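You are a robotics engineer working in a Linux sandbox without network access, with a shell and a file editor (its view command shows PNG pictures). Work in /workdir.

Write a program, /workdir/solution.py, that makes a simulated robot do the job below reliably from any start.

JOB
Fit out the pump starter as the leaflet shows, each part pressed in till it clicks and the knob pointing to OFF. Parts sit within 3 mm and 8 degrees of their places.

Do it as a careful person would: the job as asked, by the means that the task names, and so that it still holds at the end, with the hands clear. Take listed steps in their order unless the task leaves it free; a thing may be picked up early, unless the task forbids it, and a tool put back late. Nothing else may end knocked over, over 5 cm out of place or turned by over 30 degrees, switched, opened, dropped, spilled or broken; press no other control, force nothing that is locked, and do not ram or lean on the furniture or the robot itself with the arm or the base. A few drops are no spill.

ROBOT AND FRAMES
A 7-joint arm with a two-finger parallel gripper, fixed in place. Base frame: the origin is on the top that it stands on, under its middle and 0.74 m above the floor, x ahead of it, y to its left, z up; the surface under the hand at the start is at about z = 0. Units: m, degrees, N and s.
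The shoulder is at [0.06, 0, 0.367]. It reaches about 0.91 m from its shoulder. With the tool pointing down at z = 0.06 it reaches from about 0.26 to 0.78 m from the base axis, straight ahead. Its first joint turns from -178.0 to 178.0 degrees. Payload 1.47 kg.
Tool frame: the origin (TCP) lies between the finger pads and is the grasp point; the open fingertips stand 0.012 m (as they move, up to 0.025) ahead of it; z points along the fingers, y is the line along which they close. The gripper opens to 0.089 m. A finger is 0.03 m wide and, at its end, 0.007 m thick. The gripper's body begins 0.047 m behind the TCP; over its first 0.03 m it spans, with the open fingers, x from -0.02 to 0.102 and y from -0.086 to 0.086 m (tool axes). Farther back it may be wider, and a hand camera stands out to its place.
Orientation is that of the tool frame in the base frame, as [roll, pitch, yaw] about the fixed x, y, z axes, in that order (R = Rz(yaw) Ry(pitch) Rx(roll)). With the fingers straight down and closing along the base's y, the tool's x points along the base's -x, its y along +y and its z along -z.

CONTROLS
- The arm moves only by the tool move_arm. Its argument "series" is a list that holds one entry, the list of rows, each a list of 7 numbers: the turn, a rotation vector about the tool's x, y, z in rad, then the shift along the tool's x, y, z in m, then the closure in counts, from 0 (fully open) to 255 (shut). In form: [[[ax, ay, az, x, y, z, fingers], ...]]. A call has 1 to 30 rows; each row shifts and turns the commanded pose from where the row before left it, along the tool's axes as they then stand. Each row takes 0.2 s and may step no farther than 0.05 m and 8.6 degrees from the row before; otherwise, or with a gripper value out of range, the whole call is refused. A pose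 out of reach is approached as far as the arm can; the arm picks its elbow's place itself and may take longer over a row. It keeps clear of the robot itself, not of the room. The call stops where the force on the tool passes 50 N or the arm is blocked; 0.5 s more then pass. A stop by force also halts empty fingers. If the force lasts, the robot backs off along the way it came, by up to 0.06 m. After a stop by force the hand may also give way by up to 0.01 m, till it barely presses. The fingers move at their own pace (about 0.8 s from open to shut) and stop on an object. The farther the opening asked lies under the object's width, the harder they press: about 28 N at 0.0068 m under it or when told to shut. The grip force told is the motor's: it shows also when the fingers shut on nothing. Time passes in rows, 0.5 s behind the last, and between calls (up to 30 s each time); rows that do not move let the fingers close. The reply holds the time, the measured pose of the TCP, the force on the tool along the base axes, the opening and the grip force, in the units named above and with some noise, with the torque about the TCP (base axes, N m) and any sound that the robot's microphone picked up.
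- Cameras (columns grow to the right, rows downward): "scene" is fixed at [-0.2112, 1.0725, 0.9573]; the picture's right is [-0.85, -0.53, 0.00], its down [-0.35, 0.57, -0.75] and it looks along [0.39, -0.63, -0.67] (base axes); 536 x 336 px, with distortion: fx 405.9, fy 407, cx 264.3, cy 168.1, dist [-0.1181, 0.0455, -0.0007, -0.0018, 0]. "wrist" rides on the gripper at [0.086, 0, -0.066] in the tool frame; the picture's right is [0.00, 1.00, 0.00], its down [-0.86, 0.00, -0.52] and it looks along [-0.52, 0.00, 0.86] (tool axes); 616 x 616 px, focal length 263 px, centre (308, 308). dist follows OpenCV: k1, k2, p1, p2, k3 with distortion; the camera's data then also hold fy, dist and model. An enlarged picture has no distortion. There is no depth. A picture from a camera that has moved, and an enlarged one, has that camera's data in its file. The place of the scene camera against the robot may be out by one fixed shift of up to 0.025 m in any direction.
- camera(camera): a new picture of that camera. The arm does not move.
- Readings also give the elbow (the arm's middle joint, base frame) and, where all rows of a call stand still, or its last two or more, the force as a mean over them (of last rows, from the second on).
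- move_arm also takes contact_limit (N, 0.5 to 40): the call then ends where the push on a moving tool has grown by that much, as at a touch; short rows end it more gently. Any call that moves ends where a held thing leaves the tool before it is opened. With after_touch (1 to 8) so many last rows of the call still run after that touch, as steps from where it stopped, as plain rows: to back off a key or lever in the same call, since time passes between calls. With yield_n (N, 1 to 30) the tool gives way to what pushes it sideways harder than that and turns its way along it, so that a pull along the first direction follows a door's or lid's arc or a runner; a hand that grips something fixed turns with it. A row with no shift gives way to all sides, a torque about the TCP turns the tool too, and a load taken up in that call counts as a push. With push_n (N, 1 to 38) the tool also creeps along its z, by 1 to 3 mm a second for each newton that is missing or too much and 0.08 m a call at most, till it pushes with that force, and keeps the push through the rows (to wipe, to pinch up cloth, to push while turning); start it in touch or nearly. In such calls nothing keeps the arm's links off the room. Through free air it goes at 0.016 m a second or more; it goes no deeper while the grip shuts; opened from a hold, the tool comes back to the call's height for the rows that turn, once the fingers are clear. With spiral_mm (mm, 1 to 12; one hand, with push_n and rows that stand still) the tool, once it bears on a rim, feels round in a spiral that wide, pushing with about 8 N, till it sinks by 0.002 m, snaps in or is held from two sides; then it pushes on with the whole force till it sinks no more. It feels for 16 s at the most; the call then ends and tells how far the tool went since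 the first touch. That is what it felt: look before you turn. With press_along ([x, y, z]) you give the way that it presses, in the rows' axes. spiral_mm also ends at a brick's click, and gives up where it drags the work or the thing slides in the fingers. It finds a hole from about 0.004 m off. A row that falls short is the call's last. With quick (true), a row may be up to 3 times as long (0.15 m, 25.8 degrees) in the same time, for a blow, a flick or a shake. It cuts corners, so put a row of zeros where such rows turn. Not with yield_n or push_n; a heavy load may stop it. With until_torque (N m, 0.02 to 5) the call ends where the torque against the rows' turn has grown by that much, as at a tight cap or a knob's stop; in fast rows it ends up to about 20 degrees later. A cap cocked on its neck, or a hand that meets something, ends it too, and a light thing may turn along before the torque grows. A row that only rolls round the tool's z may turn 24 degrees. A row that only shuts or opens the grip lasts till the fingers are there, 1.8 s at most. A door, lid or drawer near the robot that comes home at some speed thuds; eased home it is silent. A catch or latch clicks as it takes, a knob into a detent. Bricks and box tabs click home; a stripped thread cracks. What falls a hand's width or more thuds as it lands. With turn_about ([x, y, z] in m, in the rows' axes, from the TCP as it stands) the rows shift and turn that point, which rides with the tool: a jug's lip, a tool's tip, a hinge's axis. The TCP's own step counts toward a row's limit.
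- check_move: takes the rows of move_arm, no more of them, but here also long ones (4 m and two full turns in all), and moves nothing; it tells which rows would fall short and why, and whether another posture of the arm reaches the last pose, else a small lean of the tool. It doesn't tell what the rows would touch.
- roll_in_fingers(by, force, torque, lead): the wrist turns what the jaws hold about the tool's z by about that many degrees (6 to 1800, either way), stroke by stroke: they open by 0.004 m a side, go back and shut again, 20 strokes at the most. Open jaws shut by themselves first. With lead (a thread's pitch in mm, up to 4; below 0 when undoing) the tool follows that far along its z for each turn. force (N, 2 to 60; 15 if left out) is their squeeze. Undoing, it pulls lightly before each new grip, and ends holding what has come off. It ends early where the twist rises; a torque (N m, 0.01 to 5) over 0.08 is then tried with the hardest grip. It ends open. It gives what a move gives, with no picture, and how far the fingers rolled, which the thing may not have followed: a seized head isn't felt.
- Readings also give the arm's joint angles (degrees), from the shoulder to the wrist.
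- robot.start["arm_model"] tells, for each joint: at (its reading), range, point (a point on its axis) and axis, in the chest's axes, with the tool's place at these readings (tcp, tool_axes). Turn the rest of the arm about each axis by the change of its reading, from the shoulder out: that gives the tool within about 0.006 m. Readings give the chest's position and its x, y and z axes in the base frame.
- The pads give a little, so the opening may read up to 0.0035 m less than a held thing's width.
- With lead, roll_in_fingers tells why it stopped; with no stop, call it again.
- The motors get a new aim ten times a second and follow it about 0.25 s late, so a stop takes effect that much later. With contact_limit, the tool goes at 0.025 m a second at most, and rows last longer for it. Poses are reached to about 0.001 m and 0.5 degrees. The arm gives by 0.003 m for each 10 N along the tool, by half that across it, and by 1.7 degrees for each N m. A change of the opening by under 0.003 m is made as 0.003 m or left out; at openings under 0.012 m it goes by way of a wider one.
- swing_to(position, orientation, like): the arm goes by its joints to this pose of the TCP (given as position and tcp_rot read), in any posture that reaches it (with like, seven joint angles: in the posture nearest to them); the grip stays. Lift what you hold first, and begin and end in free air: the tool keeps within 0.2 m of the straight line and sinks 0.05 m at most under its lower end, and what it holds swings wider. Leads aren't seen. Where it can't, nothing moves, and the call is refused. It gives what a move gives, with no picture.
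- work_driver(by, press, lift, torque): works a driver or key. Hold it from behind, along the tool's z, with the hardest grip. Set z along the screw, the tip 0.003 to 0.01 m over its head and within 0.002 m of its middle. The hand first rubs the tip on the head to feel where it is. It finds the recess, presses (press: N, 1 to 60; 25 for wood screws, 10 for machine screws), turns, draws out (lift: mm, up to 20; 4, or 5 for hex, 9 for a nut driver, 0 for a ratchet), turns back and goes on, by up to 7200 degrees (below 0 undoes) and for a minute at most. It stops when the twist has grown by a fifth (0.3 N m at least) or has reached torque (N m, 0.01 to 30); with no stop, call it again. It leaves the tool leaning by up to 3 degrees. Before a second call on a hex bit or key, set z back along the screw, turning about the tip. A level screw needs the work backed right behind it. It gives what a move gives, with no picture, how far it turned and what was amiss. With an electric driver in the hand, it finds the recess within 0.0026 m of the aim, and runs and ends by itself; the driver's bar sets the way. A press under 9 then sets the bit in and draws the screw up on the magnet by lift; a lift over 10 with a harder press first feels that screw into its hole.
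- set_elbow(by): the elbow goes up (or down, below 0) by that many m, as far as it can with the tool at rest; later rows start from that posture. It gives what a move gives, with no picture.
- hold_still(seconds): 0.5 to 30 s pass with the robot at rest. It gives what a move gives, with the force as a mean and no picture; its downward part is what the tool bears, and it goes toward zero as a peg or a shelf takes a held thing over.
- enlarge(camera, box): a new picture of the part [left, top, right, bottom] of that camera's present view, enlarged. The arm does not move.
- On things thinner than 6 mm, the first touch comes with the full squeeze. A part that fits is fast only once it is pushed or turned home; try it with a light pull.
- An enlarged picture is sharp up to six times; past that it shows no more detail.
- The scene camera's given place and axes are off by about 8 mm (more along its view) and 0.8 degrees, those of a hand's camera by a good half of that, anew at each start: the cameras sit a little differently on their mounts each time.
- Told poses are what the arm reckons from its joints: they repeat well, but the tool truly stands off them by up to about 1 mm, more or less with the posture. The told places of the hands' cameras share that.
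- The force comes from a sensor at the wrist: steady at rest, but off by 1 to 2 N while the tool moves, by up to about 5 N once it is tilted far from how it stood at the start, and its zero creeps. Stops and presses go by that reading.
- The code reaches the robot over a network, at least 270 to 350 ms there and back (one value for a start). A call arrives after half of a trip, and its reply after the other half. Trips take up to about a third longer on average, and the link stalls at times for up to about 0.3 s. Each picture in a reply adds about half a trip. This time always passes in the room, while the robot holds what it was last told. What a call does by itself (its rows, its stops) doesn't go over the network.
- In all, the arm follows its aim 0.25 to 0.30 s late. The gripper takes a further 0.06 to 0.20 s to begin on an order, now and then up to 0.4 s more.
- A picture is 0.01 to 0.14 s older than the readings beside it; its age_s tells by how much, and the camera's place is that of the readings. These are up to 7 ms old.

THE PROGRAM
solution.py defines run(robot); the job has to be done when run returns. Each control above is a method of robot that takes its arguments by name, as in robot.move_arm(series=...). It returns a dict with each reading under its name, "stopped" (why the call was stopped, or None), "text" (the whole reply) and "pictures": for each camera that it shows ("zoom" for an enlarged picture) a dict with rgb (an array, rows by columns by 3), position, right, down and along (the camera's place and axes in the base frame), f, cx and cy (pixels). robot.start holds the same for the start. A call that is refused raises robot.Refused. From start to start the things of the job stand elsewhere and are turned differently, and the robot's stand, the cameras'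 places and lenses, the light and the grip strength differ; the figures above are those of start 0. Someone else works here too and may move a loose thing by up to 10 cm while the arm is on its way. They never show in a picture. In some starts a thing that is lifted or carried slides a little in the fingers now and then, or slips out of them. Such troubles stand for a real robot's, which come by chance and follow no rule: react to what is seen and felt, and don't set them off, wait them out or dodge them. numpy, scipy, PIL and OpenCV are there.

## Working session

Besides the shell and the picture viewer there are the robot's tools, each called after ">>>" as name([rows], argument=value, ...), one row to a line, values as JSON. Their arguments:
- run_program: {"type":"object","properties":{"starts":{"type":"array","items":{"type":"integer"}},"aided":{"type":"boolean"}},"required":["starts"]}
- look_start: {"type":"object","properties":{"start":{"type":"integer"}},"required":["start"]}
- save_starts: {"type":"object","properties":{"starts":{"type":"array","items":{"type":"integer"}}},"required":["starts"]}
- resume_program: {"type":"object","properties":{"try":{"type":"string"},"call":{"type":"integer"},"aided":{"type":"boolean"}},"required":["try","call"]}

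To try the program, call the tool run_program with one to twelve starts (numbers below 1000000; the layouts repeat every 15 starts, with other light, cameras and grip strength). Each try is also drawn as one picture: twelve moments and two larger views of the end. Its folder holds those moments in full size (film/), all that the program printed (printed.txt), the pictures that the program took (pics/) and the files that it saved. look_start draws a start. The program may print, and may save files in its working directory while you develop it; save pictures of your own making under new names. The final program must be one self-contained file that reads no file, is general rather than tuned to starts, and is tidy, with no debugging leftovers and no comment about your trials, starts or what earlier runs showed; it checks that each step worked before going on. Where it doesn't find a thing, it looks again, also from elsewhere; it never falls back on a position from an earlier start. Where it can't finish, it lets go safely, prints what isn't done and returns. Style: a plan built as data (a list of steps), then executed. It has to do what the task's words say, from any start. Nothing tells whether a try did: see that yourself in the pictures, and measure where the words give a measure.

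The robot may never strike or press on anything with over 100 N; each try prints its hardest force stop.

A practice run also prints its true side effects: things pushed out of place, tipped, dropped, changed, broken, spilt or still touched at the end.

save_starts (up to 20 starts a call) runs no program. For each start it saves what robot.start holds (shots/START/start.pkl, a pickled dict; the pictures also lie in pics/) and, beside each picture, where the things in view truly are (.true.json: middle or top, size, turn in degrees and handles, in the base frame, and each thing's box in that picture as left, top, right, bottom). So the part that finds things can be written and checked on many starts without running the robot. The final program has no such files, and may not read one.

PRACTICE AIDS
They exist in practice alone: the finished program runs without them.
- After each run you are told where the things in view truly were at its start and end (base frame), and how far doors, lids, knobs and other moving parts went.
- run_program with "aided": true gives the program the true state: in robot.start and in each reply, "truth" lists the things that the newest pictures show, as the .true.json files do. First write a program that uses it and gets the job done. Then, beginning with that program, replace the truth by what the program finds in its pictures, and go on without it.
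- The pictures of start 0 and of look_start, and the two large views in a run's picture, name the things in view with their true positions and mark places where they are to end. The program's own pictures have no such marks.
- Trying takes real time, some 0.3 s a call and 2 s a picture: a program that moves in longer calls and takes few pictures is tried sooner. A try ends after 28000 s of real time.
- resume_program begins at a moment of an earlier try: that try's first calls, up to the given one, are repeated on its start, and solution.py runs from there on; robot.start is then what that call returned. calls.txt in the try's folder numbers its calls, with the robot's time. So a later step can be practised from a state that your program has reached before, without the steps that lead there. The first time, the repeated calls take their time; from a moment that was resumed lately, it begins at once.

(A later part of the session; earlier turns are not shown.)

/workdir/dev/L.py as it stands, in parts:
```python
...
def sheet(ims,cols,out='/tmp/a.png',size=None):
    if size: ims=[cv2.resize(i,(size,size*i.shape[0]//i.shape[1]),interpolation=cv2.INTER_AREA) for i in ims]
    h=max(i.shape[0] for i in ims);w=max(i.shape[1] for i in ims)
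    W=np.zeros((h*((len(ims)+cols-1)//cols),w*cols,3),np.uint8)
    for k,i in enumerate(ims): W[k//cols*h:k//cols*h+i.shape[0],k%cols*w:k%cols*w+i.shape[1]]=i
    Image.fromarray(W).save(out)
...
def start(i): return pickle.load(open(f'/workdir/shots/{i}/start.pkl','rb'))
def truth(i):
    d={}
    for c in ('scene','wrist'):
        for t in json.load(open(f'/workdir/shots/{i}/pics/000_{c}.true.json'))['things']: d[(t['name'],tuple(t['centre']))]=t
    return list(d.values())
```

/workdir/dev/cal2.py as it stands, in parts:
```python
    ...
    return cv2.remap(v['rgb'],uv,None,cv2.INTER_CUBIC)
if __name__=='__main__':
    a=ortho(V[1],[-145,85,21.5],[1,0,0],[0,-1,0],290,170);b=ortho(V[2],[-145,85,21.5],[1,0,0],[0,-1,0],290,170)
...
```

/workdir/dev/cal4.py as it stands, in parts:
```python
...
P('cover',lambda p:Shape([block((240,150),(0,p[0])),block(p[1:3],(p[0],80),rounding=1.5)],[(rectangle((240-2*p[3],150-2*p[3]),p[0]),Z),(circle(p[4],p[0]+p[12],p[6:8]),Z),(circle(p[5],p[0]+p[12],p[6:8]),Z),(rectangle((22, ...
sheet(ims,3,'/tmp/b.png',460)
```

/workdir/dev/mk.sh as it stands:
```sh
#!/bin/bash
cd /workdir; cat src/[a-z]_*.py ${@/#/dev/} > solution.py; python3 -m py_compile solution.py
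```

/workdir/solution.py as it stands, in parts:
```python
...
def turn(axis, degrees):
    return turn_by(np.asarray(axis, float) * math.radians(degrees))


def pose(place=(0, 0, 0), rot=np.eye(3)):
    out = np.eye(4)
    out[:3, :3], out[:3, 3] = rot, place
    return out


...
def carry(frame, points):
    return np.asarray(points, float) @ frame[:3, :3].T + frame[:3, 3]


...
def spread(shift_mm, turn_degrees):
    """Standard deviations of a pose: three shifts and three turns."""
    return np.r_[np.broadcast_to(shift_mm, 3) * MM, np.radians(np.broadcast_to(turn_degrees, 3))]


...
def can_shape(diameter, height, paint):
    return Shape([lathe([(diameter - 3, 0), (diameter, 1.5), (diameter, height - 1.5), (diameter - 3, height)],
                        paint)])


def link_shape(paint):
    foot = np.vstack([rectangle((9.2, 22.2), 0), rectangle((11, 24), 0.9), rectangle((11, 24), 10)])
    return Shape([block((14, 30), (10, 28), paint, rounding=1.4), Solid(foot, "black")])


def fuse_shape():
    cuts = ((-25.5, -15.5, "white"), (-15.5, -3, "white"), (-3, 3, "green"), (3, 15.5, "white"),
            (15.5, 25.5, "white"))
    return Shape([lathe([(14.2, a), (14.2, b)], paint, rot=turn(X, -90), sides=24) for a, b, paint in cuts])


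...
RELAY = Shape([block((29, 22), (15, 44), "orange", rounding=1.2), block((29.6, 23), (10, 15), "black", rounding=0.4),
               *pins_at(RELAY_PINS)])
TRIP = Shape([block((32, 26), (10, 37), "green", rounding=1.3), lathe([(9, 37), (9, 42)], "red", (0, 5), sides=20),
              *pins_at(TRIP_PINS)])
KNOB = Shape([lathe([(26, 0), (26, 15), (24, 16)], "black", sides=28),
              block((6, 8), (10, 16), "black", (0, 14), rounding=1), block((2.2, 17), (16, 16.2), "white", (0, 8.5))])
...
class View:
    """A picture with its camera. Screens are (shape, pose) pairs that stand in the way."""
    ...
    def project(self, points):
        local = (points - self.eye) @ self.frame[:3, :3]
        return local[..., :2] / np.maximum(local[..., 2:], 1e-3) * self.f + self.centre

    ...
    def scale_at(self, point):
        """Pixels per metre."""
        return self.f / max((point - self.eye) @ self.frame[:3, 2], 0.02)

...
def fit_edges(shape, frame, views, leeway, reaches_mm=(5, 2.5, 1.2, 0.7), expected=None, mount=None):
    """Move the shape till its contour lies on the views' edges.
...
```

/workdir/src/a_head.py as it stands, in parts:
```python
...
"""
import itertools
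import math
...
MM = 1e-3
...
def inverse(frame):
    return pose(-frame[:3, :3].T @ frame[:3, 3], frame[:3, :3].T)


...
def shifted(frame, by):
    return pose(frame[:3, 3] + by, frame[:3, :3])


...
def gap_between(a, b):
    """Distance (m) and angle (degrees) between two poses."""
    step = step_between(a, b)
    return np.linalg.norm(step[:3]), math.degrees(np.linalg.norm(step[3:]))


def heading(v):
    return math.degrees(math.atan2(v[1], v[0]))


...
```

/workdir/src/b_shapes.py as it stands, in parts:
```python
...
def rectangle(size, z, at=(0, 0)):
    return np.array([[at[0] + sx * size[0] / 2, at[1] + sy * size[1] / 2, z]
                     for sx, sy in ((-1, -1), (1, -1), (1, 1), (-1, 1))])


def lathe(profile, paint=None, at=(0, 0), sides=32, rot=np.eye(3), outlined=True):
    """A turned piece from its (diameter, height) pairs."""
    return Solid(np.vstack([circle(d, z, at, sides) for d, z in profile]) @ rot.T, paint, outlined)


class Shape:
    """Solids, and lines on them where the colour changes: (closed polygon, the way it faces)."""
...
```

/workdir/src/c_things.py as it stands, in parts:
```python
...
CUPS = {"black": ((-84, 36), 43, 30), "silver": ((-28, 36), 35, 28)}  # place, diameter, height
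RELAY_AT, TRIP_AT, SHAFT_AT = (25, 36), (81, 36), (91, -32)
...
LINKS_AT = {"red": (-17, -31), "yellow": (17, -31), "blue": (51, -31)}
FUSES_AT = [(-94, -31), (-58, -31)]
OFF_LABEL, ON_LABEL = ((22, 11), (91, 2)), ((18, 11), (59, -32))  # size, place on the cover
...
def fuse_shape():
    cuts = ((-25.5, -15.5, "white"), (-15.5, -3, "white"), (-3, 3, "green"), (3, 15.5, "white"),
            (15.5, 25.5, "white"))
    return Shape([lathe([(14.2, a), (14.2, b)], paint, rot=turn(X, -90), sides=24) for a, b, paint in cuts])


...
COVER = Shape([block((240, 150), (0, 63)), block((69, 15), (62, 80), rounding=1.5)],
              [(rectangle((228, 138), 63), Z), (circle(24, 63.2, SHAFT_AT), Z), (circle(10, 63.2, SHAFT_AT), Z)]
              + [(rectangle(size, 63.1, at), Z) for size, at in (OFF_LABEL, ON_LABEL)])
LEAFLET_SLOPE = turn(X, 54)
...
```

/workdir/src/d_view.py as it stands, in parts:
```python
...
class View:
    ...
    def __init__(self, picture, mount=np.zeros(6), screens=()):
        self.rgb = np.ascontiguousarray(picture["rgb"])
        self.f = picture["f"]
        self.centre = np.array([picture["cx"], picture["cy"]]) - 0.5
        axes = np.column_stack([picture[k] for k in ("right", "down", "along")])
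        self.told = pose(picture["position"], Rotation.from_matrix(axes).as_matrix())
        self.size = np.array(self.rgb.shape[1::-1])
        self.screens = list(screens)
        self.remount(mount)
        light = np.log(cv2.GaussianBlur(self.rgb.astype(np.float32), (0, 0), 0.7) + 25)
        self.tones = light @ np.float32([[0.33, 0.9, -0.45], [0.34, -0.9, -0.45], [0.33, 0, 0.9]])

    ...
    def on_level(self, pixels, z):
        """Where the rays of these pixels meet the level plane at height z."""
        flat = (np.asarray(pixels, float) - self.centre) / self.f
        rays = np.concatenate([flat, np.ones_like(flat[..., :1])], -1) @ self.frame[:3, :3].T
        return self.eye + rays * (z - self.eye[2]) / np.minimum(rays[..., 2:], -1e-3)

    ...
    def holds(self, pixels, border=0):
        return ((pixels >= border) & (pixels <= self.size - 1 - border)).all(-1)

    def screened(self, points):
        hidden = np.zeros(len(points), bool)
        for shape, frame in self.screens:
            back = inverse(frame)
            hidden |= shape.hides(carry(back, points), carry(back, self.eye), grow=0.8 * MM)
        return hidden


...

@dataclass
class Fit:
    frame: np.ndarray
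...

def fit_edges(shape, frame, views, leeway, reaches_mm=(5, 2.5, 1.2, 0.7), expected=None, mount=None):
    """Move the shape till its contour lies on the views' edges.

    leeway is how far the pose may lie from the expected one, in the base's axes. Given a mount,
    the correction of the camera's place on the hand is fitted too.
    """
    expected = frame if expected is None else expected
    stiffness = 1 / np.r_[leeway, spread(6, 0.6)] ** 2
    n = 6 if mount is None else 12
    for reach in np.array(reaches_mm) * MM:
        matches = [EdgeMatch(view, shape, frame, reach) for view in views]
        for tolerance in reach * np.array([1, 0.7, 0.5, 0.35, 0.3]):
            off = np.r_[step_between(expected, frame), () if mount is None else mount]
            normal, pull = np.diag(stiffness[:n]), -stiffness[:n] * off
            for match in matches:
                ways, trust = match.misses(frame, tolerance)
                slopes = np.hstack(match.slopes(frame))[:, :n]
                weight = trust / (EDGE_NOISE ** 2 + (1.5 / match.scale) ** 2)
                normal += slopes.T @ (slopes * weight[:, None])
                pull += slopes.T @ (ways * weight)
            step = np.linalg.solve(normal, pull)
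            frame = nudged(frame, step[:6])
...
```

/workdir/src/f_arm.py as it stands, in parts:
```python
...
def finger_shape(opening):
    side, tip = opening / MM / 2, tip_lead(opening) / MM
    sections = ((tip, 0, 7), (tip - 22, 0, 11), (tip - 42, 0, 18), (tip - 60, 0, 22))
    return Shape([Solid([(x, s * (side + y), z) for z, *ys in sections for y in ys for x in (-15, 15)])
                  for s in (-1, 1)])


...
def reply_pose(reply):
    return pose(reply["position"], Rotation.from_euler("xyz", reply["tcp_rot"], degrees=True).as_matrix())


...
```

View /tmp/a.png

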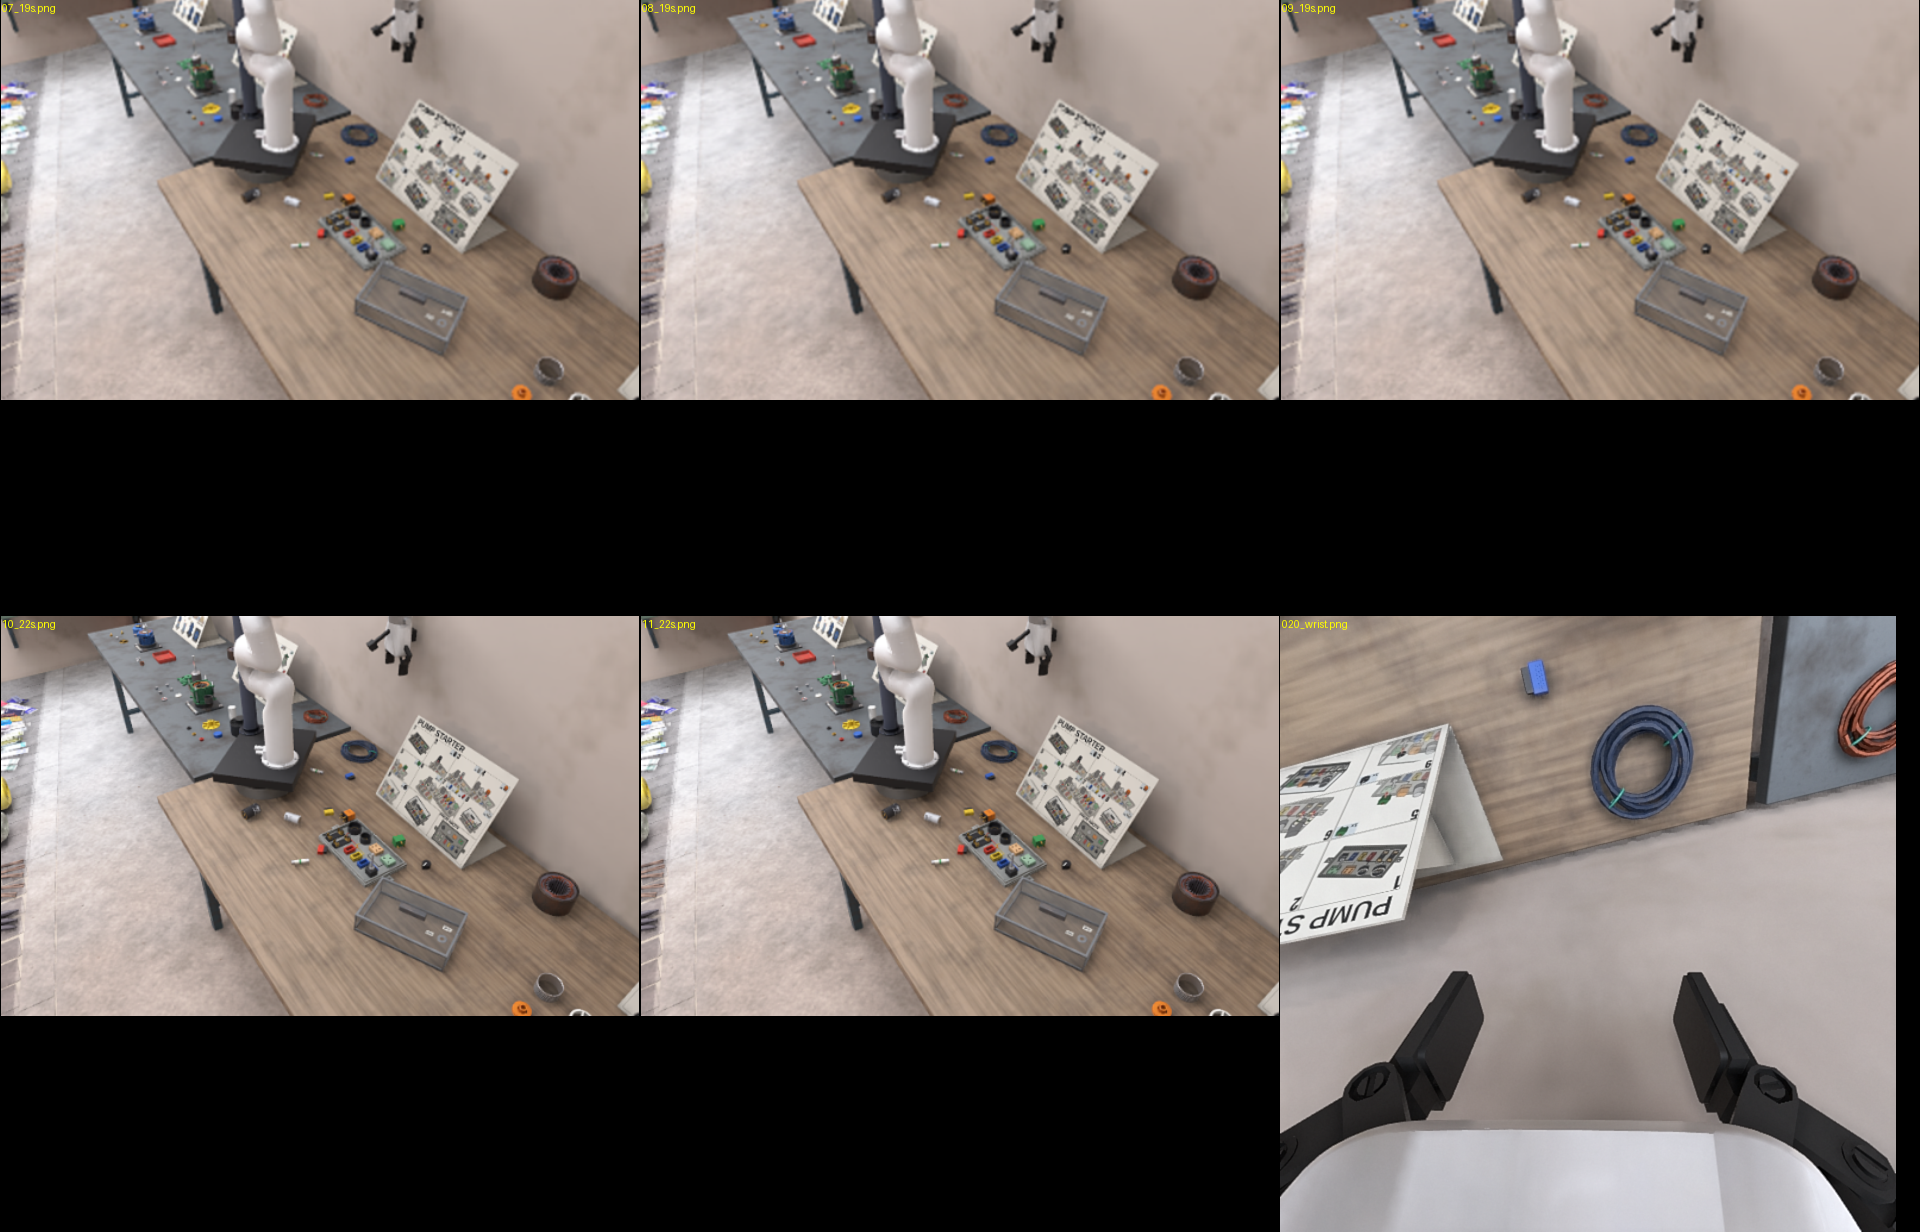

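```bash
cd /workdir
cd dev; cat > t3.py <<'E'
from L import *
SH={'black st':can_shape(36,56,'black'),'silver r':can_shape(28,50,'white'),'orange p':RELAY,'green ov':TRIP,'cartridg':fuse_shape(),'red link':link_shape('red'),'yellow l':link_shape('yellow'),'blue lin':link_shape('blue'),'black po':KNOB}
def true_frames(t,S):
    R0=[turn(Y,90)] if 'link' in t['name'] else [turn(X,90)] if t['tilt']>45 else [np.eye(3)]
    return [pose(np.array(t['centre'])-(R:=turn(Z,t['yaw']+d)@R0[0])@S.middle,R) for d in((0,180) if 'link' in t['name'] else (0,))]
if __name__=='__main__':
  stats={};ims=[]
  for s in range(15,23):
    for k,p,t in pickle.load(open(f'../runs/006_start{s}/log.pkl','rb')):
        if k!='zoom' or t['name'][:8] not in SH: continue
        S=SH[t['name'][:8]];v=View(p)
        F=max((fit_edges(S,f,[v],spread([10,10,3],[1,1,3]),(14,8,4,2,1)) for f in true_frames(t,S)),key=lambda f:f.agreement)
        if F.agreement<0.7: continue
        lab=np.zeros(v.rgb.shape[:2],np.uint8)
        for i in np.argsort([-np.linalg.norm(carry(F.frame,so.corners.mean(0))-v.eye) for so in S.solids]):
            cv2.fillConvexPoly(lab,cv2.convexHull(v.project(carry(F.frame,S.solids[i].corners)).astype(np.int32)),int(i)+1)
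        lab=cv2.resize(lab,None,fx=1,fy=1);im=cv2.GaussianBlur(v.rgb,(0,0),1).astype(np.float32)
        ring=(cv2.dilate(lab,np.ones((81,81)))>0)&(cv2.dilate(lab,np.ones((7,7)))==0)
        ref=np.median(im[cv2.dilate(lab,np.ones((7,7)))==0],0)
        stats.setdefault('bench',[]).append((im[ring][::150],ref,s))
        for i,so in enumerate(S.solids):
            m=cv2.erode((lab==i+1).astype(np.uint8),np.ones((5,5)))>0
            if m.sum()>10: stats.setdefault(so.paint,[]).append((im[m][::max(1,m.sum()//120)],ref,s))
        u=v.project(carry(F.frame,S.middle));h=int(v.scale_at(carry(F.frame,S.middle))*0.04)
        ims.append(cv2.resize(cv2.getRectSubPix(v.rgb,(2*h,2*h),tuple(map(float,u))),(120,120),interpolation=cv2.INTER_AREA))
  pickle.dump(stats,open('colours.pkl','wb'))
  print({s:np.median([r for _,r,ss in stats['bench'] if ss==s],0).round().tolist() for s in range(15,23)})
  cols=dict(bench=(255,255,255),black=(110,110,110),white=(255,0,255),red=(255,0,0),orange=(255,140,0),yellow=(255,255,0),green=(0,255,0),blue=(60,60,255),gold=(0,255,255))
  A=np.zeros((600,1200,3),np.uint8)
  for k,L in stats.items():
    for px,ref,s in L:
        l=np.log((px+8)/(ref+8));a=l[:,0]-l[:,1];b=l[:,1]-l[:,2];c=l.mean(1);w=(l[:,0]-l[:,2])
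        for x,y in ((300+a*200,300-b*200),(900+w*200,300-c*200)):
            A[np.clip(y.astype(int),0,599),np.clip(x.astype(int),0,1199)]=cols[k]
  for g in np.arange(-1,1.1,.5):
    for x0 in(300,900): cv2.putText(A,str(g),(int(x0+g*200)-8,595),0,.4,(255,255,255));cv2.putText(A,str(g),(x0-295,int(303-g*200)),0,.4,(255,255,255))
  Image.fromarray(A).save('/tmp/b.png');sheet(ims,12)
E
python3 t3.py
```

```text
{15: [151.0, 128.0, 103.0], 16: [149.0, 126.0, 108.0], 17: [143.0, 129.0, 111.0], 18: [163.0, 144.0, 128.0], 19: [155.0, 133.0, 115.0], 20: [183.0, 155.0, 136.0], 21: [171.0, 140.0, 118.0], 22: [147.0, 137.0, 125.0]}
```

View /tmp/a.png

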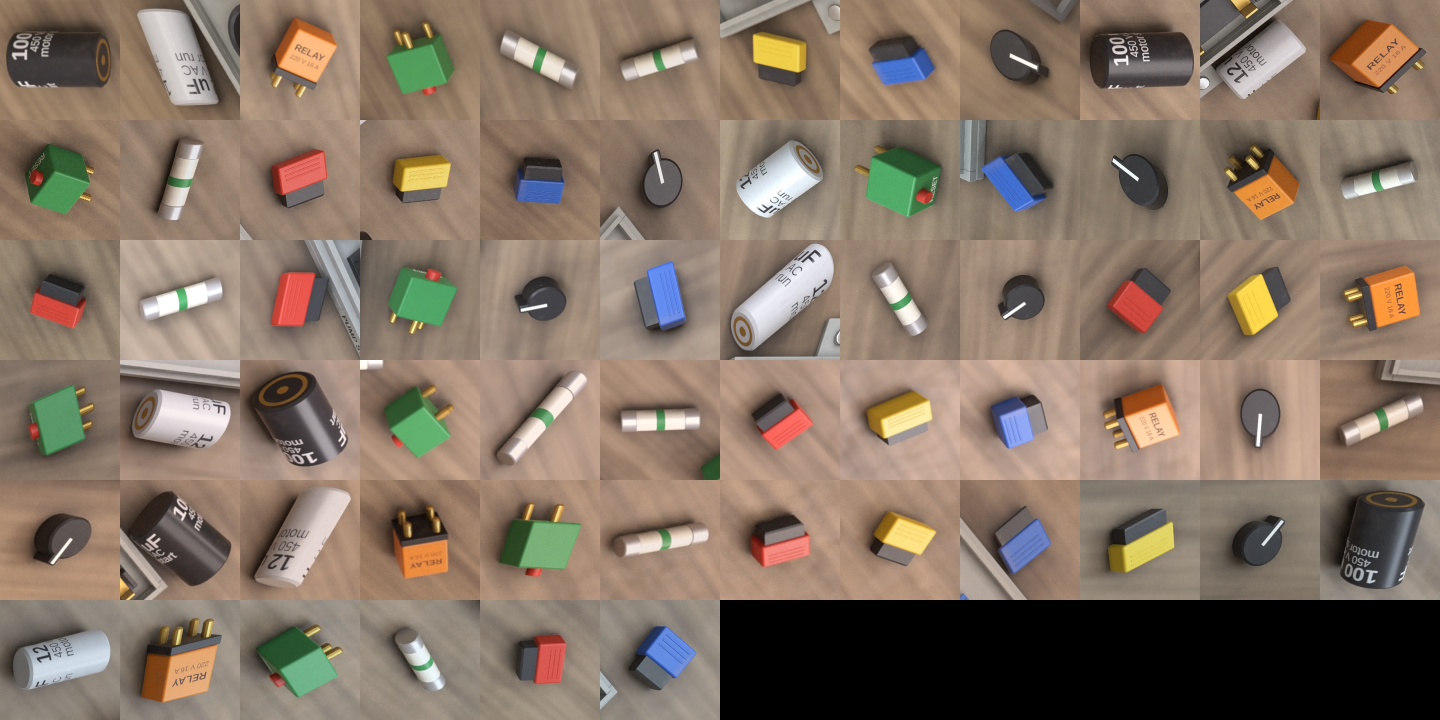

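View /tmp/b.png

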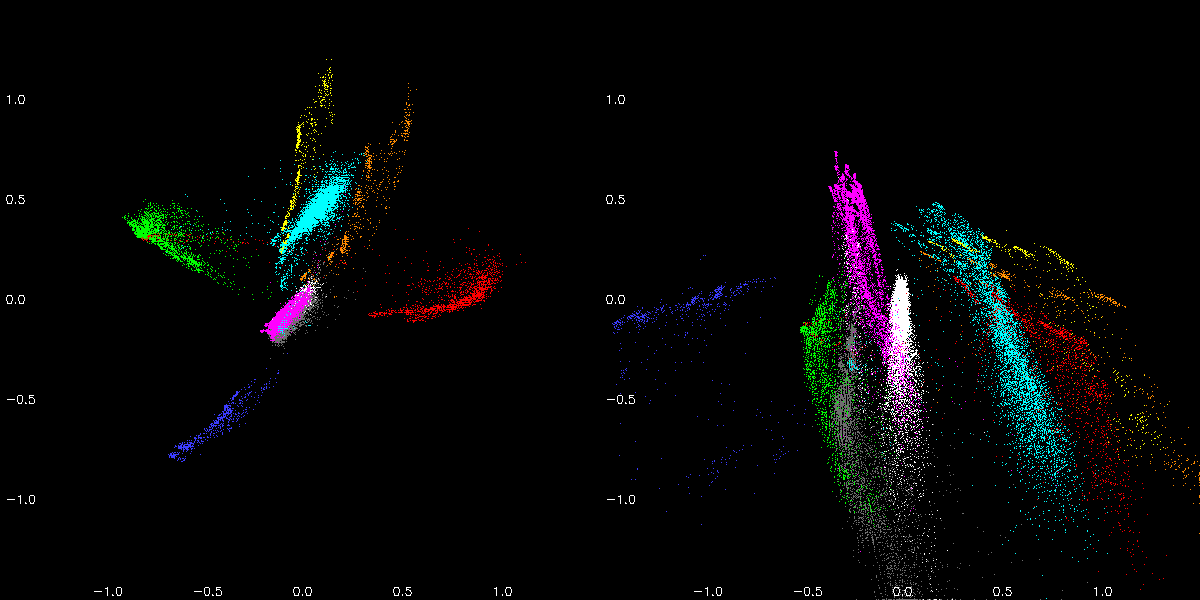

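```bash
cd /workdir/src; python3 - <<'E'
s=open('c_things.py').read()
s=s.replace('''    return Shape([lathe([(14.2, a), (14.2, b)], paint, rot=turn(X, -90), sides=24) for a, b, paint in cuts])''','''    return Shape([lathe([(14.2, a), (14.2, b)], paint, sides=24) for a, b, paint in cuts])''')
s+='''UPRIGHT, UPSIDE_DOWN, ON_BACK, ON_FRONT = np.eye(3), turn(X, 180), turn(X, 90), turn(X, -90)
ON_LEFT, ON_RIGHT = turn(Y, -90), turn(Y, 90)
HALF_TURNS = [np.eye(3), turn(Z, 180)]
ANY_TURN = [turn(Z, a) for a in range(0, 360, 15)]


@dataclass
class Kind:
    shape: Shape
    paint: str  # the colour it is spotted by
    patch: tuple  # least and most area of that colour, mm^2
    rests: list  # the ways it can lie on the bench
    grips: dict  # axis that the jaws close along -> (width, low and high corner of what they bear on)
    alike: list  # the turns that leave it looking the same
    travel: float  # from first meeting its socket to home, mm
    up: np.ndarray = field(default_factory=lambda: Z)  # its axis that points up when it is fitted
    round: bool = False
    lettered: bool = False  # only the lettering tells its top from its foot


def body_grips(size, z, axes=(0, 1)):
    corners = np.array([[-size[0] / 2, -size[1] / 2, z[0]], [size[0] / 2, size[1] / 2, z[1]]]) * MM
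    return {axis: ((corners[1] - corners[0])[axis], *corners) for axis in axes}


def round_grips(diameter, z, by_ends=True):
    across = (diameter * MM, *np.array([[-1, -1, z[0]], [1, 1, z[1]]]) * MM)
    ends = body_grips((0.7 * diameter, 0.7 * diameter), z, (2,)) if by_ends else {}
    return {0: across, 1: across, **ends}


def can_kind(diameter, height, paint, patch, travel):
    return Kind(can_shape(diameter, height, paint), paint, patch, [ON_BACK, UPRIGHT],
                round_grips(diameter, (0, height)), ANY_TURN, travel, round=True, lettered=True)


def link_kind(paint):
    return Kind(link_shape(paint), paint, (200, 1300), [ON_RIGHT, UPRIGHT, UPSIDE_DOWN, ON_BACK],
                body_grips((14, 30), (10, 28), (0, 1)) | body_grips((11, 22), (0, 28), (2,)), HALF_TURNS, 10)


BLACK_CAN = can_kind(36, 56, "black", (850, 4600), 18)
SILVER_CAN = can_kind(28, 50, "white", (520, 3200), 16)
RELAY_KIND = Kind(RELAY, "orange", (350, 2400), [ON_BACK, UPRIGHT, UPSIDE_DOWN, ON_LEFT],
                  body_grips((29, 22), (15, 44)), HALF_TURNS, 10)
TRIP_KIND = Kind(TRIP, "green", (500, 2600), [ON_BACK, ON_FRONT, UPRIGHT, UPSIDE_DOWN, ON_LEFT, ON_RIGHT],
                 body_grips((32, 26), (10, 37)), [np.eye(3)], 10)
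FUSE_KIND = Kind(fuse_shape(), "green", (20, 260), [ON_BACK], round_grips(14.2, (-25.5, 25.5)),
                 [np.eye(3), turn(Y, 180)], 6, up=Y, round=True)
KNOB_KIND = Kind(KNOB, "black", (380, 1400), [UPRIGHT, UPSIDE_DOWN, ON_BACK, ON_LEFT, ON_RIGHT],
                 {0: round_grips(26, (0, 16))[0], **body_grips((18, 18), (0, 16), (2,))}, [np.eye(3)], 8)
COVER_KIND = Kind(COVER, "grey", (0, 0), [UPRIGHT], body_grips((69, 15), (63, 80), (1,)), [np.eye(3)], 12)


@dataclass
class Part:
    name: str
    kind: Kind
    seat: np.ndarray  # its pose in the starter's frame when it is home
    frame: np.ndarray = None  # its pose when last seen
    fitted: bool = False


def seat_at(at, z, rot=np.eye(3)):
    return pose(np.array([*at, z]) * MM, rot)


def leaflet_parts():
    """The parts in the leaflet's order. At its seat the knob points along y, to the OFF label."""
    return [Part("start capacitor", BLACK_CAN, seat_at(CUPS["black"][0], 12)),
            Part("run capacitor", SILVER_CAN, seat_at(CUPS["silver"][0], 12)),
            Part("relay", RELAY_KIND, seat_at(RELAY_AT, 12)),
            Part("overload trip", TRIP_KIND, seat_at(TRIP_AT, 12)),
            Part("first fuse", FUSE_KIND, seat_at(FUSES_AT[0], 20, ON_BACK)),
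            Part("second fuse", FUSE_KIND, seat_at(FUSES_AT[1], 20, ON_BACK)),
            *[Part(f"{paint} link plug", link_kind(paint), seat_at(LINKS_AT[paint], 12))
              for paint in ("blue", "yellow", "red")],
            Part("cover", COVER_KIND, seat_at((0, 0), 8)),
            Part("knob", KNOB_KIND, seat_at(SHAFT_AT, 72))]


'''
s=s.replace("@dataclass\nclass Kind","@dataclass(eq=False)\nclass Kind").replace("@dataclass\nclass Part","@dataclass(eq=False)\nclass Part")
open('c_things.py','w').write(s)
s=open('d_view.py').read()
s=s.replace('''def fit_edges(shape, frame, views, leeway, reaches_mm=(5, 2.5, 1.2, 0.7), expected=None, mount=None):''','''def fit_edges(shape, frame, views, leeway, reaches_mm=(5, 2.5, 1.2, 0.7), expected=None, axes=np.eye(3),
              mount=None):''')
s=s.replace('''one, in the base's axes. Given''','''one, along the given axes. Given''')
s=s.replace('''    stiffness = 1 / np.r_[leeway, spread(6, 0.6)] ** 2
    n = 6 if mount is None else 12
''','''    n = 6 if mount is None else 12
    basis = np.eye(12)
    basis[:3, :3] = basis[3:6, 3:6] = axes
    stiffness = (basis @ np.diag(1 / np.r_[leeway, spread(6, 0.6)] ** 2) @ basis.T)[:n, :n]
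''')
s=s.replace("normal, pull = np.diag(stiffness[:n]), -stiffness[:n] * off","normal, pull = stiffness.copy(), -stiffness @ off")
s=s.replace('''        self.rgb = np.ascontiguousarray(picture["rgb"])
        self.f = picture["f"]
        self.centre = np.array([picture["cx"], picture["cy"]]) - 0.5
''','''        self.rgb = np.ascontiguousarray(picture["rgb"])
        self.f = picture["f"]
        self.centre = np.array([picture["cx"], picture["cy"]]) - 0.5
        if picture.get("dist") is not None:
            plain = np.array([[self.f, 0, self.centre[0]], [0, self.f, self.centre[1]], [0, 0, 1]])
            lens = plain.copy()
            lens[1, 1] = picture.get("fy", self.f)
            self.rgb = cv2.undistort(self.rgb, lens, np.array(picture["dist"], float), None, plain)
''')
s=s.replace('''    def screened(self, points):''','''    def fill(self, mask, solid, frame, value=1):
        """Paint a solid's silhouette into a mask of the picture's size."""
        corners = carry(frame, solid.corners)
        corners = corners[(corners - self.eye) @ self.frame[:3, 2] > 0.01]
        if len(corners) > 2:
            hull = cv2.convexHull(np.clip(self.project(corners), -2e4, 2e4).astype(np.float32))
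            cv2.fillConvexPoly(mask, (hull * 8).round().astype(np.int32), value, shift=3)

    def silhouettes(self, things):
        mask = np.zeros(self.rgb.shape[:2], np.uint8)
        for shape, frame in things:
            for solid in shape.solids:
                self.fill(mask, solid, frame)
        return mask

    def cropped(self, point, half_width, scale):
        """A small square view round a point, with that many pixels per metre there."""
        zoom, side = scale / self.scale_at(point), int(2 * half_width * scale)
        corner = self.project(point) * zoom - (side - 1) / 2
        warp = np.c_[zoom * np.eye(2), -corner]
        crop = copy.copy(self)
        crop.rgb = cv2.warpAffine(cv2.GaussianBlur(self.rgb, (0, 0), max(0.4 / zoom, 0.3)), warp, (side, side))
        crop.f, crop.centre, crop.size = self.f * zoom, self.centre * zoom - corner, np.array([side, side])
        crop.tones = None
        return crop

    def screened(self, points):''')
open('d_view.py','w').write(s)
s=open('a_head.py').read().replace("import itertools","import copy\nimport itertools");open('a_head.py','w').write(s)
E
cat > e_find.py <<'E'
# ---------------------------------------------------------------------------------------------
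# Finding things by their colours, which are judged against the bench's own
# ---------------------------------------------------------------------------------------------

ON_BENCH = spread([6, 6, 0.7], [0.7, 0.7, 12])
PAINT_WEIGHTS = {"gold": 2.0, "red": 2.0}


def ramp(value, low, high):
    return np.clip((value - low) / (high - low), 0, 1)


def log_colour(rgb):
    return np.log(rgb.astype(np.float32) + 8)


def bench_colour(rgb, guess=None):
    """The bench's colour in a picture: near the guess, or else the warmest widespread tint."""
    light = log_colour(cv2.blur(rgb, (3, 3))[::2, ::2]).reshape(-1, 3)
    light = light[(light.mean(1) > math.log(70)) & (light.max(1) < math.log(258))]
    if len(light) < 50:
        return guess
    tint = light - light.mean(1, keepdims=True)
    if guess is None:
        order = np.argsort(tint[:, 0] - tint[:, 2])
        guess = np.median(light[order[int(0.7 * len(order)):int(0.95 * len(order))]], 0)
    colour = guess
    for _ in range(2):
        near = np.linalg.norm(tint - (colour - colour.mean()), axis=1) < 0.05
        if near.mean() < 0.04:
            break
        colour = np.median(light[near], 0)
    return colour


def paint_maps(rgb, bench):
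    """For each paint, how much each pixel looks like it (0 to 1)."""
    light = log_colour(rgb) - bench.astype(np.float32)
    rg, gb = light[..., 0] - light[..., 1], light[..., 1] - light[..., 2]
    warmth, bright = rg + gb, light.mean(-1)
    dull = ramp(np.abs(rg - gb), 0.26, 0.16) * ramp(warmth, -0.65, -0.5)
    grey = dull * ramp(warmth, -0.09, -0.17)
    valid = rgb.any(-1)
    maps = {
        "red": ramp(rg, 0.2, 0.35) * ramp(rg - 1.6 * gb, 0, 0.15),
        "orange": ramp(warmth, 0.13, 0.25) * ramp(rg - 0.2 * gb, -0.03, 0.04) * ramp(rg - 1.6 * gb, 0.15, 0),
        "yellow": ramp(gb, 0.17, 0.3) * ramp(rg - 0.2 * gb, 0.05, -0.03) * ramp(rg, -0.35, -0.22),
        "gold": ramp(gb, 0.12, 0.25) * ramp(rg - 0.45 * gb, 0.05, -0.03) * ramp(rg, -0.35, -0.2),
        "green": ramp(gb - rg, 0.18, 0.34) * ramp(rg, -0.17, -0.28),
        "blue": ramp(gb, -0.22, -0.35) * ramp(warmth, -0.5, -0.65),
        "grey": grey,
        "white": np.maximum(grey * ramp(bright, -0.3, -0.05),
                            dull * ramp(bright - 2 * warmth, 0.4, 0.55) * ramp(bright, 0.1, 0.2)),
        "black": np.maximum(grey * ramp(bright, 0.05, -0.2),
                            dull * ramp(bright + 4 * warmth, -0.9, -1.3) * ramp(bright, -0.4, -0.7)),
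        "bench": ramp(np.abs(warmth), 0.17, 0.1) * ramp(np.abs(rg - gb), 0.2, 0.12) * ramp(bright, -1.3, -0.9)
        * ramp(bright, 0.42, 0.3),
    }
    return {name: (m * valid).astype(np.float32) for name, m in maps.items()}


class Grid:
    """A level raster over the arm's reach; rows run along y, columns along x."""
    CORNER, SIZE = np.array([-0.3, -0.85]), np.array([1.35, 1.7])

    def __init__(self, pitch):
        self.pitch = pitch
        self.shape = tuple((self.SIZE[::-1] / pitch).astype(int))
        self.xy = np.moveaxis(np.indices(self.shape)[::-1], 0, -1) * pitch + self.CORNER

    def cells(self, xy):
        index = np.round((np.asarray(xy)[..., :2] - self.CORNER) / self.pitch).astype(int)
        return np.clip(index[..., 1], 0, self.shape[0] - 1), np.clip(index[..., 0], 0, self.shape[1] - 1)

    def rectify(self, view, z, hidden=()):
        """The view as if all it shows lay at height z; black where it shows nothing of that level."""
        rgb = np.maximum(view.rgb, 1) * (view.silhouettes([*view.screens, *hidden]) == 0)[..., None]
        points = np.dstack([self.xy, np.full(self.shape, z)])
        pixels = view.project(points).astype(np.float32)
        steep = view.eye[2] - z > 0.42 * np.linalg.norm(points - view.eye, axis=2)
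        whole = cv2.remap(rgb.any(2).astype(np.float32), pixels, None, cv2.INTER_LINEAR) > 0.99
        return cv2.remap(rgb, pixels, None, cv2.INTER_LINEAR) * (steep & whole)[..., None]


def best_placement(maps, grid, pattern, headings):
    """Where a pattern of (map, weight, points in mm) matches the maps best: (score, pose)."""
    rows, columns = np.nonzero(sum(maps[name] for name, _, _ in pattern) > 0)
    if not len(rows):
        return 0.0, np.eye(4)
    window = np.s_[rows.min():rows.max() + 1, columns.min():columns.max() + 1]
    height, width = grid.xy[window].shape[:2]
    pad = int(max(np.linalg.norm(points, axis=1).max() for _, _, points in pattern) * MM / grid.pitch) + 2
    padded = {name: np.pad(maps[name][window], pad) for name, _, _ in pattern}
    best = (-np.inf, None)
    for a in headings:
        rot, total = turn(Z, a), np.zeros((height, width), np.float32)
        for name, weight, points in pattern:
            for dx, dy in np.round(np.array(points) @ rot[:2, :2].T * MM / grid.pitch).astype(int) + pad:
                cv2.scaleAdd(padded[name][dy:dy + height, dx:dx + width], weight / len(points), total, total)
        if total.max() > best[0]:
            cell = np.unravel_index(total.argmax(), total.shape)
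            best = (float(total.max()), pose([*grid.xy[window][cell], 0], rot))
    return best


def ring_points(size, count):
    corners = rectangle(size, 0)[:, :2]
    return np.vstack([np.linspace(a, b, count, endpoint=False) for a, b in zip(corners, np.roll(corners, -1, 0))])


def spot_starter(view, bench):
    """The starter's rough pose, from the pattern of its sockets."""
    grid = Grid(3 * MM)
    maps = paint_maps(grid.rectify(view, 0.02), bench)
    maps = {name: cv2.GaussianBlur(m, (0, 0), 1) for name, m in maps.items()}
    pattern = [(paint, 0.2, [np.add(at, d) for d in ((-7, 0), (7, 0), (0, -13), (0, 13))])
               for paint, at in LINKS_AT.items()]
    pattern += [("green", 0.15, ring_points((20, 16), 1) + TRIP_AT),
                ("black", 0.15, [np.add(at, (0, d)) for at, _, _ in CUPS.values() for d in (-14, 14)] + FUSES_AT),
                ("grey", 0.1, ring_points((200, 120), 3))]
    return best_placement(maps, grid, pattern, range(0, 360, 4))


def spot_cover(view, bench, hidden):
    """The cover's rough pose, from its grey frame and handle and its two labels."""
    grid = Grid(2.5 * MM)
    rgb = grid.rectify(view, 0.063, hidden)
    maps = paint_maps(rgb, bench)
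    light = log_colour(rgb).mean(2)
    spots = cv2.morphologyEx(light, cv2.MORPH_TOPHAT, np.ones((9, 9))) * (maps["white"] > 0.3)
    maps["label"] = cv2.dilate(ramp(spots, 0.1, 0.3), np.ones((3, 3)))
    maps["frame"] = cv2.dilate(maps["grey"], np.ones((2, 2)))
    maps = {name: cv2.GaussianBlur(maps[name], (0, 0), 0.8) for name in ("label", "frame", "bench")}
    pattern = [("frame", 0.5, ring_points((234, 144), 6)), ("bench", 0.25, ring_points((256, 166), 4)),
               ("label", 0.25, [np.add(at, (d, 0)) for _, at in (OFF_LABEL, ON_LABEL) for d in (-6, 6)])]
    return best_placement(maps, grid, pattern, range(0, 360, 3))


def spot_leaflet(view, bench, starter):
    """The leaflet's pose behind the starter: its paper begins along a line on the bench."""
    maps = paint_maps(view.rgb, bench)
    seen = view.silhouettes(view.screens) == 0
    paper, wood = (cv2.blur(maps[name] * seen, (3, 3)) for name in ("white", "bench"))
    foot = np.linspace(-0.2, 0.2, 15)
    inside = [(x, 0.006, 0) for x in foot] + [(x, y, 0) for x in (-0.204, 0.204) for y in (0.03, 0.06, 0.09)]
    outside = [(x, y, 0) for x in (-0.22, 0.22) for y in (0, 0.02, 0.04)]
    inside = np.array(inside) @ LEAFLET_SLOPE.T
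    outside = np.vstack([np.array(outside) @ LEAFLET_SLOPE.T, [(x, -0.008, 0) for x in foot]])
    offsets = np.array([(x, y, 0) for x in np.arange(-0.25, 0.25, 0.005) for y in np.arange(0.08, 0.36, 0.004)])
    places = carry(starter, offsets)
    best = (-np.inf, None)
    for a in np.arange(-30, 30.1, 1.5):
        rot = starter[:3, :3] @ turn(Z, a)
        score = sum(cv2.remap(m, view.project(places[:, None] + points @ rot.T).astype(np.float32), None,
                              cv2.INTER_LINEAR).mean(1) / 2 for m, points in ((paper, inside), (wood, outside)))
        if score.max() > best[0]:
            best = (float(score.max()), pose(places[score.argmax()], rot))
    return best


def patches_of(kind, maps, grid):
    """The places of the patches of colour that could be a part of this kind, likeliest first."""
    mask = (maps[kind.paint] > 0.5).astype(np.uint8)
    if kind.paint in ("black", "white"):
        mask = cv2.morphologyEx(mask, cv2.MORPH_CLOSE, np.ones((3, 3)))
        mask = cv2.morphologyEx(mask, cv2.MORPH_OPEN, np.ones((5, 5)))
    _, _, stats, middles = cv2.connectedComponentsWithStats(mask)
    areas = stats[:, cv2.CC_STAT_AREA] * (grid.pitch / MM) ** 2
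    lengths = stats[:, 2:4].max(1) * grid.pitch
    good = [k for k in range(1, len(areas))
            if kind.patch[0] < areas[k] < kind.patch[1] and lengths[k] < 3.2 * kind.shape.radius]
    good.sort(key=lambda k: abs(math.log(areas[k] ** 2 / kind.patch[0] / kind.patch[1])))
    return [np.r_[middles[k] * grid.pitch + grid.CORNER, 0.015] for k in good]


class PaintMatch:
    """Compares drawings of a shape with the colours round a place in a view."""

    def __init__(self, view, shape, point, bench, scale=1000.0, search=0.02):
        self.shape, self.scale = shape, scale
        self.crop = view.cropped(point, shape.radius * 1.15 + search, scale)
        maps = paint_maps(self.crop.rgb, bench_colour(self.crop.rgb, bench))
        seen = self.crop.rgb.any(2) & (self.crop.silhouettes(view.screens) == 0)
        self.paints = sorted({s.paint for s in shape.solids})
        self.evidence = []
        for paint in self.paints:
            like = np.maximum(maps[paint], 0.5 * maps["grey"]) if len(self.paints) == 1 else maps[paint]
            weight = 1 if len(self.paints) == 1 or paint == shape.solids[0].paint else PAINT_WEIGHTS.get(paint, 1)
            self.evidence.append(((like * (weight + 0.5) - 0.5 - 0.3 * maps["bench"]) * seen).astype(np.float32))
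        self.seen = seen

    def draw(self, frame):
        """The pieces are stacked along the shape's z, so they are painted from the far end."""
        eye = carry(inverse(frame), self.crop.eye)[2]
        labels = np.zeros(self.seen.shape, np.uint8)
        for solid in sorted(self.shape.solids, key=lambda s: -np.abs(eye - np.clip(
                eye, s.corners[:, 2].min(), s.corners[:, 2].max()))):
            self.crop.fill(labels, solid, frame, self.paints.index(solid.paint) + 1)
        return labels

    def score(self, frame):
        """The area (mm^2) that agrees less the area that does not, and its share of the drawing."""
        labels = self.draw(frame)
        total = sum(float(e[labels == k + 1].sum()) for k, e in enumerate(self.evidence))
        return total / (self.scale * MM) ** 2, total / max(((labels > 0) & self.seen).sum(), 1)

    def slide(self, frame):
        """The best score that level shifts of this pose get, and the shifted pose."""
        labels = self.draw(frame)
        x, y, w, h = cv2.boundingRect(labels)
        if not w:
            return -np.inf, frame
        scores = sum(cv2.matchTemplate(e, (labels[y:y + h, x:x + w] == k + 1).astype(np.float32), cv2.TM_CCORR)
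                     for k, e in enumerate(self.evidence))
        _, best, _, corner = cv2.minMaxLoc(scores)
        middle = carry(frame, self.shape.middle)
        moved = self.crop.on_level(self.crop.project(middle) + np.subtract(corner, (x, y)), middle[2])
        return best / (self.scale * MM) ** 2, shifted(frame, moved - middle)


def resting(shape, rot, xy, level=0.0):
    """The pose in which the shape, turned so, lies on a level with its middle over xy."""
    return pose([*(xy[:2] - (rot @ shape.middle)[:2]), level - (shape.corners @ rot.T)[:, 2].min()], rot)


def lettering_up(kind, view, frame):
    """The pose of a capacitor, turned end for end if its lettering is at the lower end."""
    radius, height = kind.shape.high[0], kind.shape.high[2]
    eye = carry(inverse(frame), view.eye)
    around = math.atan2(eye[1], eye[0]) + np.radians(np.arange(-70, 71, 2))
    z = np.arange(0.08 * height, 0.92 * height, 0.4 * MM)
    skin = np.stack(np.broadcast_arrays(radius * np.cos(around)[:, None], radius * np.sin(around)[:, None], z), -1)
    world = carry(frame, skin)
    tones = cv2.remap(view.tones[..., 0], view.project(world).astype(np.float32), None, cv2.INTER_LINEAR)
    seen = ~view.screened(world.reshape(-1, 3)).reshape(tones.shape) & view.holds(view.project(world))
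    strokes = ramp(np.abs(tones[:, 2:] - tones[:, :-2]), 0.05, 0.2) * (seen[:, 2:] & seen[:, :-2])
    lower, upper = (half.mean() for half in np.array_split(strokes, 2, axis=1))
    return frame if upper >= lower else frame @ pose([0, 0, height], turn(Y, 180))


def find_part(kind, view, near, bench, level=0.0, leeway=ON_BENCH):
    """The pose of a part that rests near a place: its Fit and the share of colour that agrees."""
    match = PaintMatch(view, kind.shape, near, bench)
    tried = []
    for rest in kind.rests:
        symmetric = kind.round or (len(kind.alike) > 1 and abs(rest[2, 2]) > 0.9)
        headings = [0] if kind.round and abs(rest[2, 2]) > 0.9 else range(0, 180 if symmetric else 360, 10)
        tried += [match.slide(resting(kind.shape, turn(Z, a) @ rest, near, level)) for a in headings]
    tried.sort(key=lambda t: -t[0])
    starts = []
    for score, frame in tried:
        if len(starts) < 5 and score > 0.6 * tried[0][0] and all(gap_between(frame, f)[1] > 25 for f in starts):
            starts.append(frame)
    best = (-np.inf, None, 0.0)
    for frame in starts:
        fit = fit_edges(kind.shape, frame, [view], leeway, (3, 1.5, 0.8))
        area, share = match.score(fit.frame)
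        merit = area * (0.5 + fit.agreement)
        if merit > best[0]:
            best = (merit, fit, share)
    _, fit, share = best
    if fit and kind.lettered:
        fit.frame = lettering_up(kind, view, fit.frame)
    return fit, share


E
cd ../dev; cat > t4.py <<'E'
from L import *
HAND=lambda T,o=0.0888:[(finger_shape(o),T)]
out={}
for i in range(15):
    s=start(i);r=[]
    for c in('scene','wrist'):
        v=View(s['pictures'][c],screens=HAND(reply_pose(s)) if c=='wrist' else ());t0=time.time()
        b=bench_colour(v.rgb);sc,B=spot_starter(v,b)
        r.append(f"{c} {sc:.2f} {B[:2,3]} {heading(B[:3,0]):.0f}")
        if c=='scene':
            out[i]=B;sl,Lf=spot_leaflet(v,b,B);rel=inverse(B)@Lf;r.append(f"leaf {sl:.2f} {rel[:2,3]} {heading(rel[:3,0]):.0f}")
            P=np.array([carry(inverse(B),t['centre']) for t in truth(i) if 'leaf' not in t['name'] and 'cover' not in t['name']]);r.append(f"x {P[:,0].min():.2f} {P[:,0].max():.2f} y {P[:,1].min():.2f} {P[:,1].max():.2f}")
            t=[t for t in truth(i) if 'cover' in t['name']][0];r.append(f"cov {carry(inverse(B),t['centre'])[:2]} {(t['yaw']-heading(B[:3,0])+180)%360-180:.0f}")
    print(i,' | '.join(r))
print(time.time()-t0);pickle.dump(out,open('bases.pkl','wb'))
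E
python3 t4.py
```

```text
0 scene 0.90 [0.35 0.14] -88 | leaf 0.68 [-0.04  0.21] -12 | x -0.41 0.14 y -0.17 0.24 | cov [ 0.23 -0.11] -16 | wrist 0.92 [0.32 0.18] -92
1 scene 0.91 [ 0.35 -0.34] 180 | leaf 0.88 [0.04 0.22] 2 | x -0.41 0.04 y -0.31 0.12 | cov [ 0.22 -0.01] -20 | wrist 0.75 [ 0.42 -0.27] 180
2 scene 0.93 [0.49 0.07] -132 | leaf 0.90 [0.07 0.22] -3 | x -0.40 0.05 y -0.23 0.20 | cov [ 0.24 -0.  ] 9 | wrist 0.88 [0.48 0.1 ] -136
3 scene 0.90 [ 0.37 -0.27] -44 | leaf 0.90 [-0.    0.21] -1 | x -0.40 0.18 y -0.19 0.20 | cov [ 0.32 -0.06] 25 | wrist 0.92 [ 0.39 -0.29] -48
4 scene 0.93 [ 0.53 -0.03] -48 | leaf 0.89 [-0.09  0.17] 5 | x -0.38 0.21 y -0.23 0.13 | cov [0.35 0.06] -7 | wrist 0.84 [ 0.53 -0.08] -44
5 scene 0.91 [ 0.33 -0.22] 180 | leaf 0.88 [0.07 0.22] -2 | x -0.50 -0.01 y -0.24 0.15 | cov [0.28 0.04] -18 | wrist 0.67 [ 0.37 -0.22] 180
6 scene 0.88 [ 0.37 -0.28] 180 | leaf 0.89 [0.13 0.18] -6 | x -0.43 0.11 y -0.29 0.11 | cov [ 0.33 -0.01] -9 | wrist 0.74 [ 0.38 -0.26] 180
7 scene 0.89 [0.42 0.02] -132 | leaf 0.92 [-0.02  0.22] -3 | x -0.46 0.06 y -0.16 0.15 | cov [0.31 0.03] -3 | wrist 0.91 [0.41 0.03] -136
8 scene 0.90 [ 0.29 -0.29] 180 | leaf 0.88 [0.01 0.22] -2 | x -0.51 0.05 y -0.20 0.12 | cov [0.26 0.06] -5 | wrist 0.76 [ 0.32 -0.27] -176
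9 scene 0.90 [ 0.53 -0.06] -44 | leaf 0.90 [0.03 0.22] -0 | x -0.45 0.14 y -0.19 0.16 | cov [ 0.33 -0.1 ] 34 | wrist 0.85 [ 0.53 -0.07] -44
10 scene 0.88 [0.32 0.18] -88 | leaf 0.90 [-0.02  0.18] -3 | x -0.45 0.25 y -0.13 0.12 | cov [ 0.32 -0.09] -18 | wrist 0.74 [0.32 0.17] -92
11 scene 0.88 [ 0.46 -0.28] 180 | leaf 0.88 [-0.03  0.21] 0 | x -0.36 0.21 y -0.18 0.11 | cov [0.25 0.04] 25 | wrist 0.75 [ 0.47 -0.27] 180
12 scene 0.92 [ 0.45 -0.01] -132 | leaf 0.89 [-0.02  0.16] -3 | x -0.35 0.08 y -0.31 0.11 | cov [0.28 0.03] 7 | wrist 0.78 [0.45 0.  ] -136
13 scene 0.87 [ 0.29 -0.34] -176 | leaf 0.90 [0.   0.22] -3 | x -0.42 0.07 y -0.20 0.16 | cov [0.33 0.04] 5 | wrist 0.53 [ 0.27 -0.32] 180
14 scene 0.91 [0.49 0.03] -136 | leaf 0.91 [0.05 0.16] -2 | x -0.34 0.08 y -0.29 0.21 | cov [ 0.3  -0.02] -18 | wrist 0.72 [0.49 0.04] -136
0.1447291374206543
```

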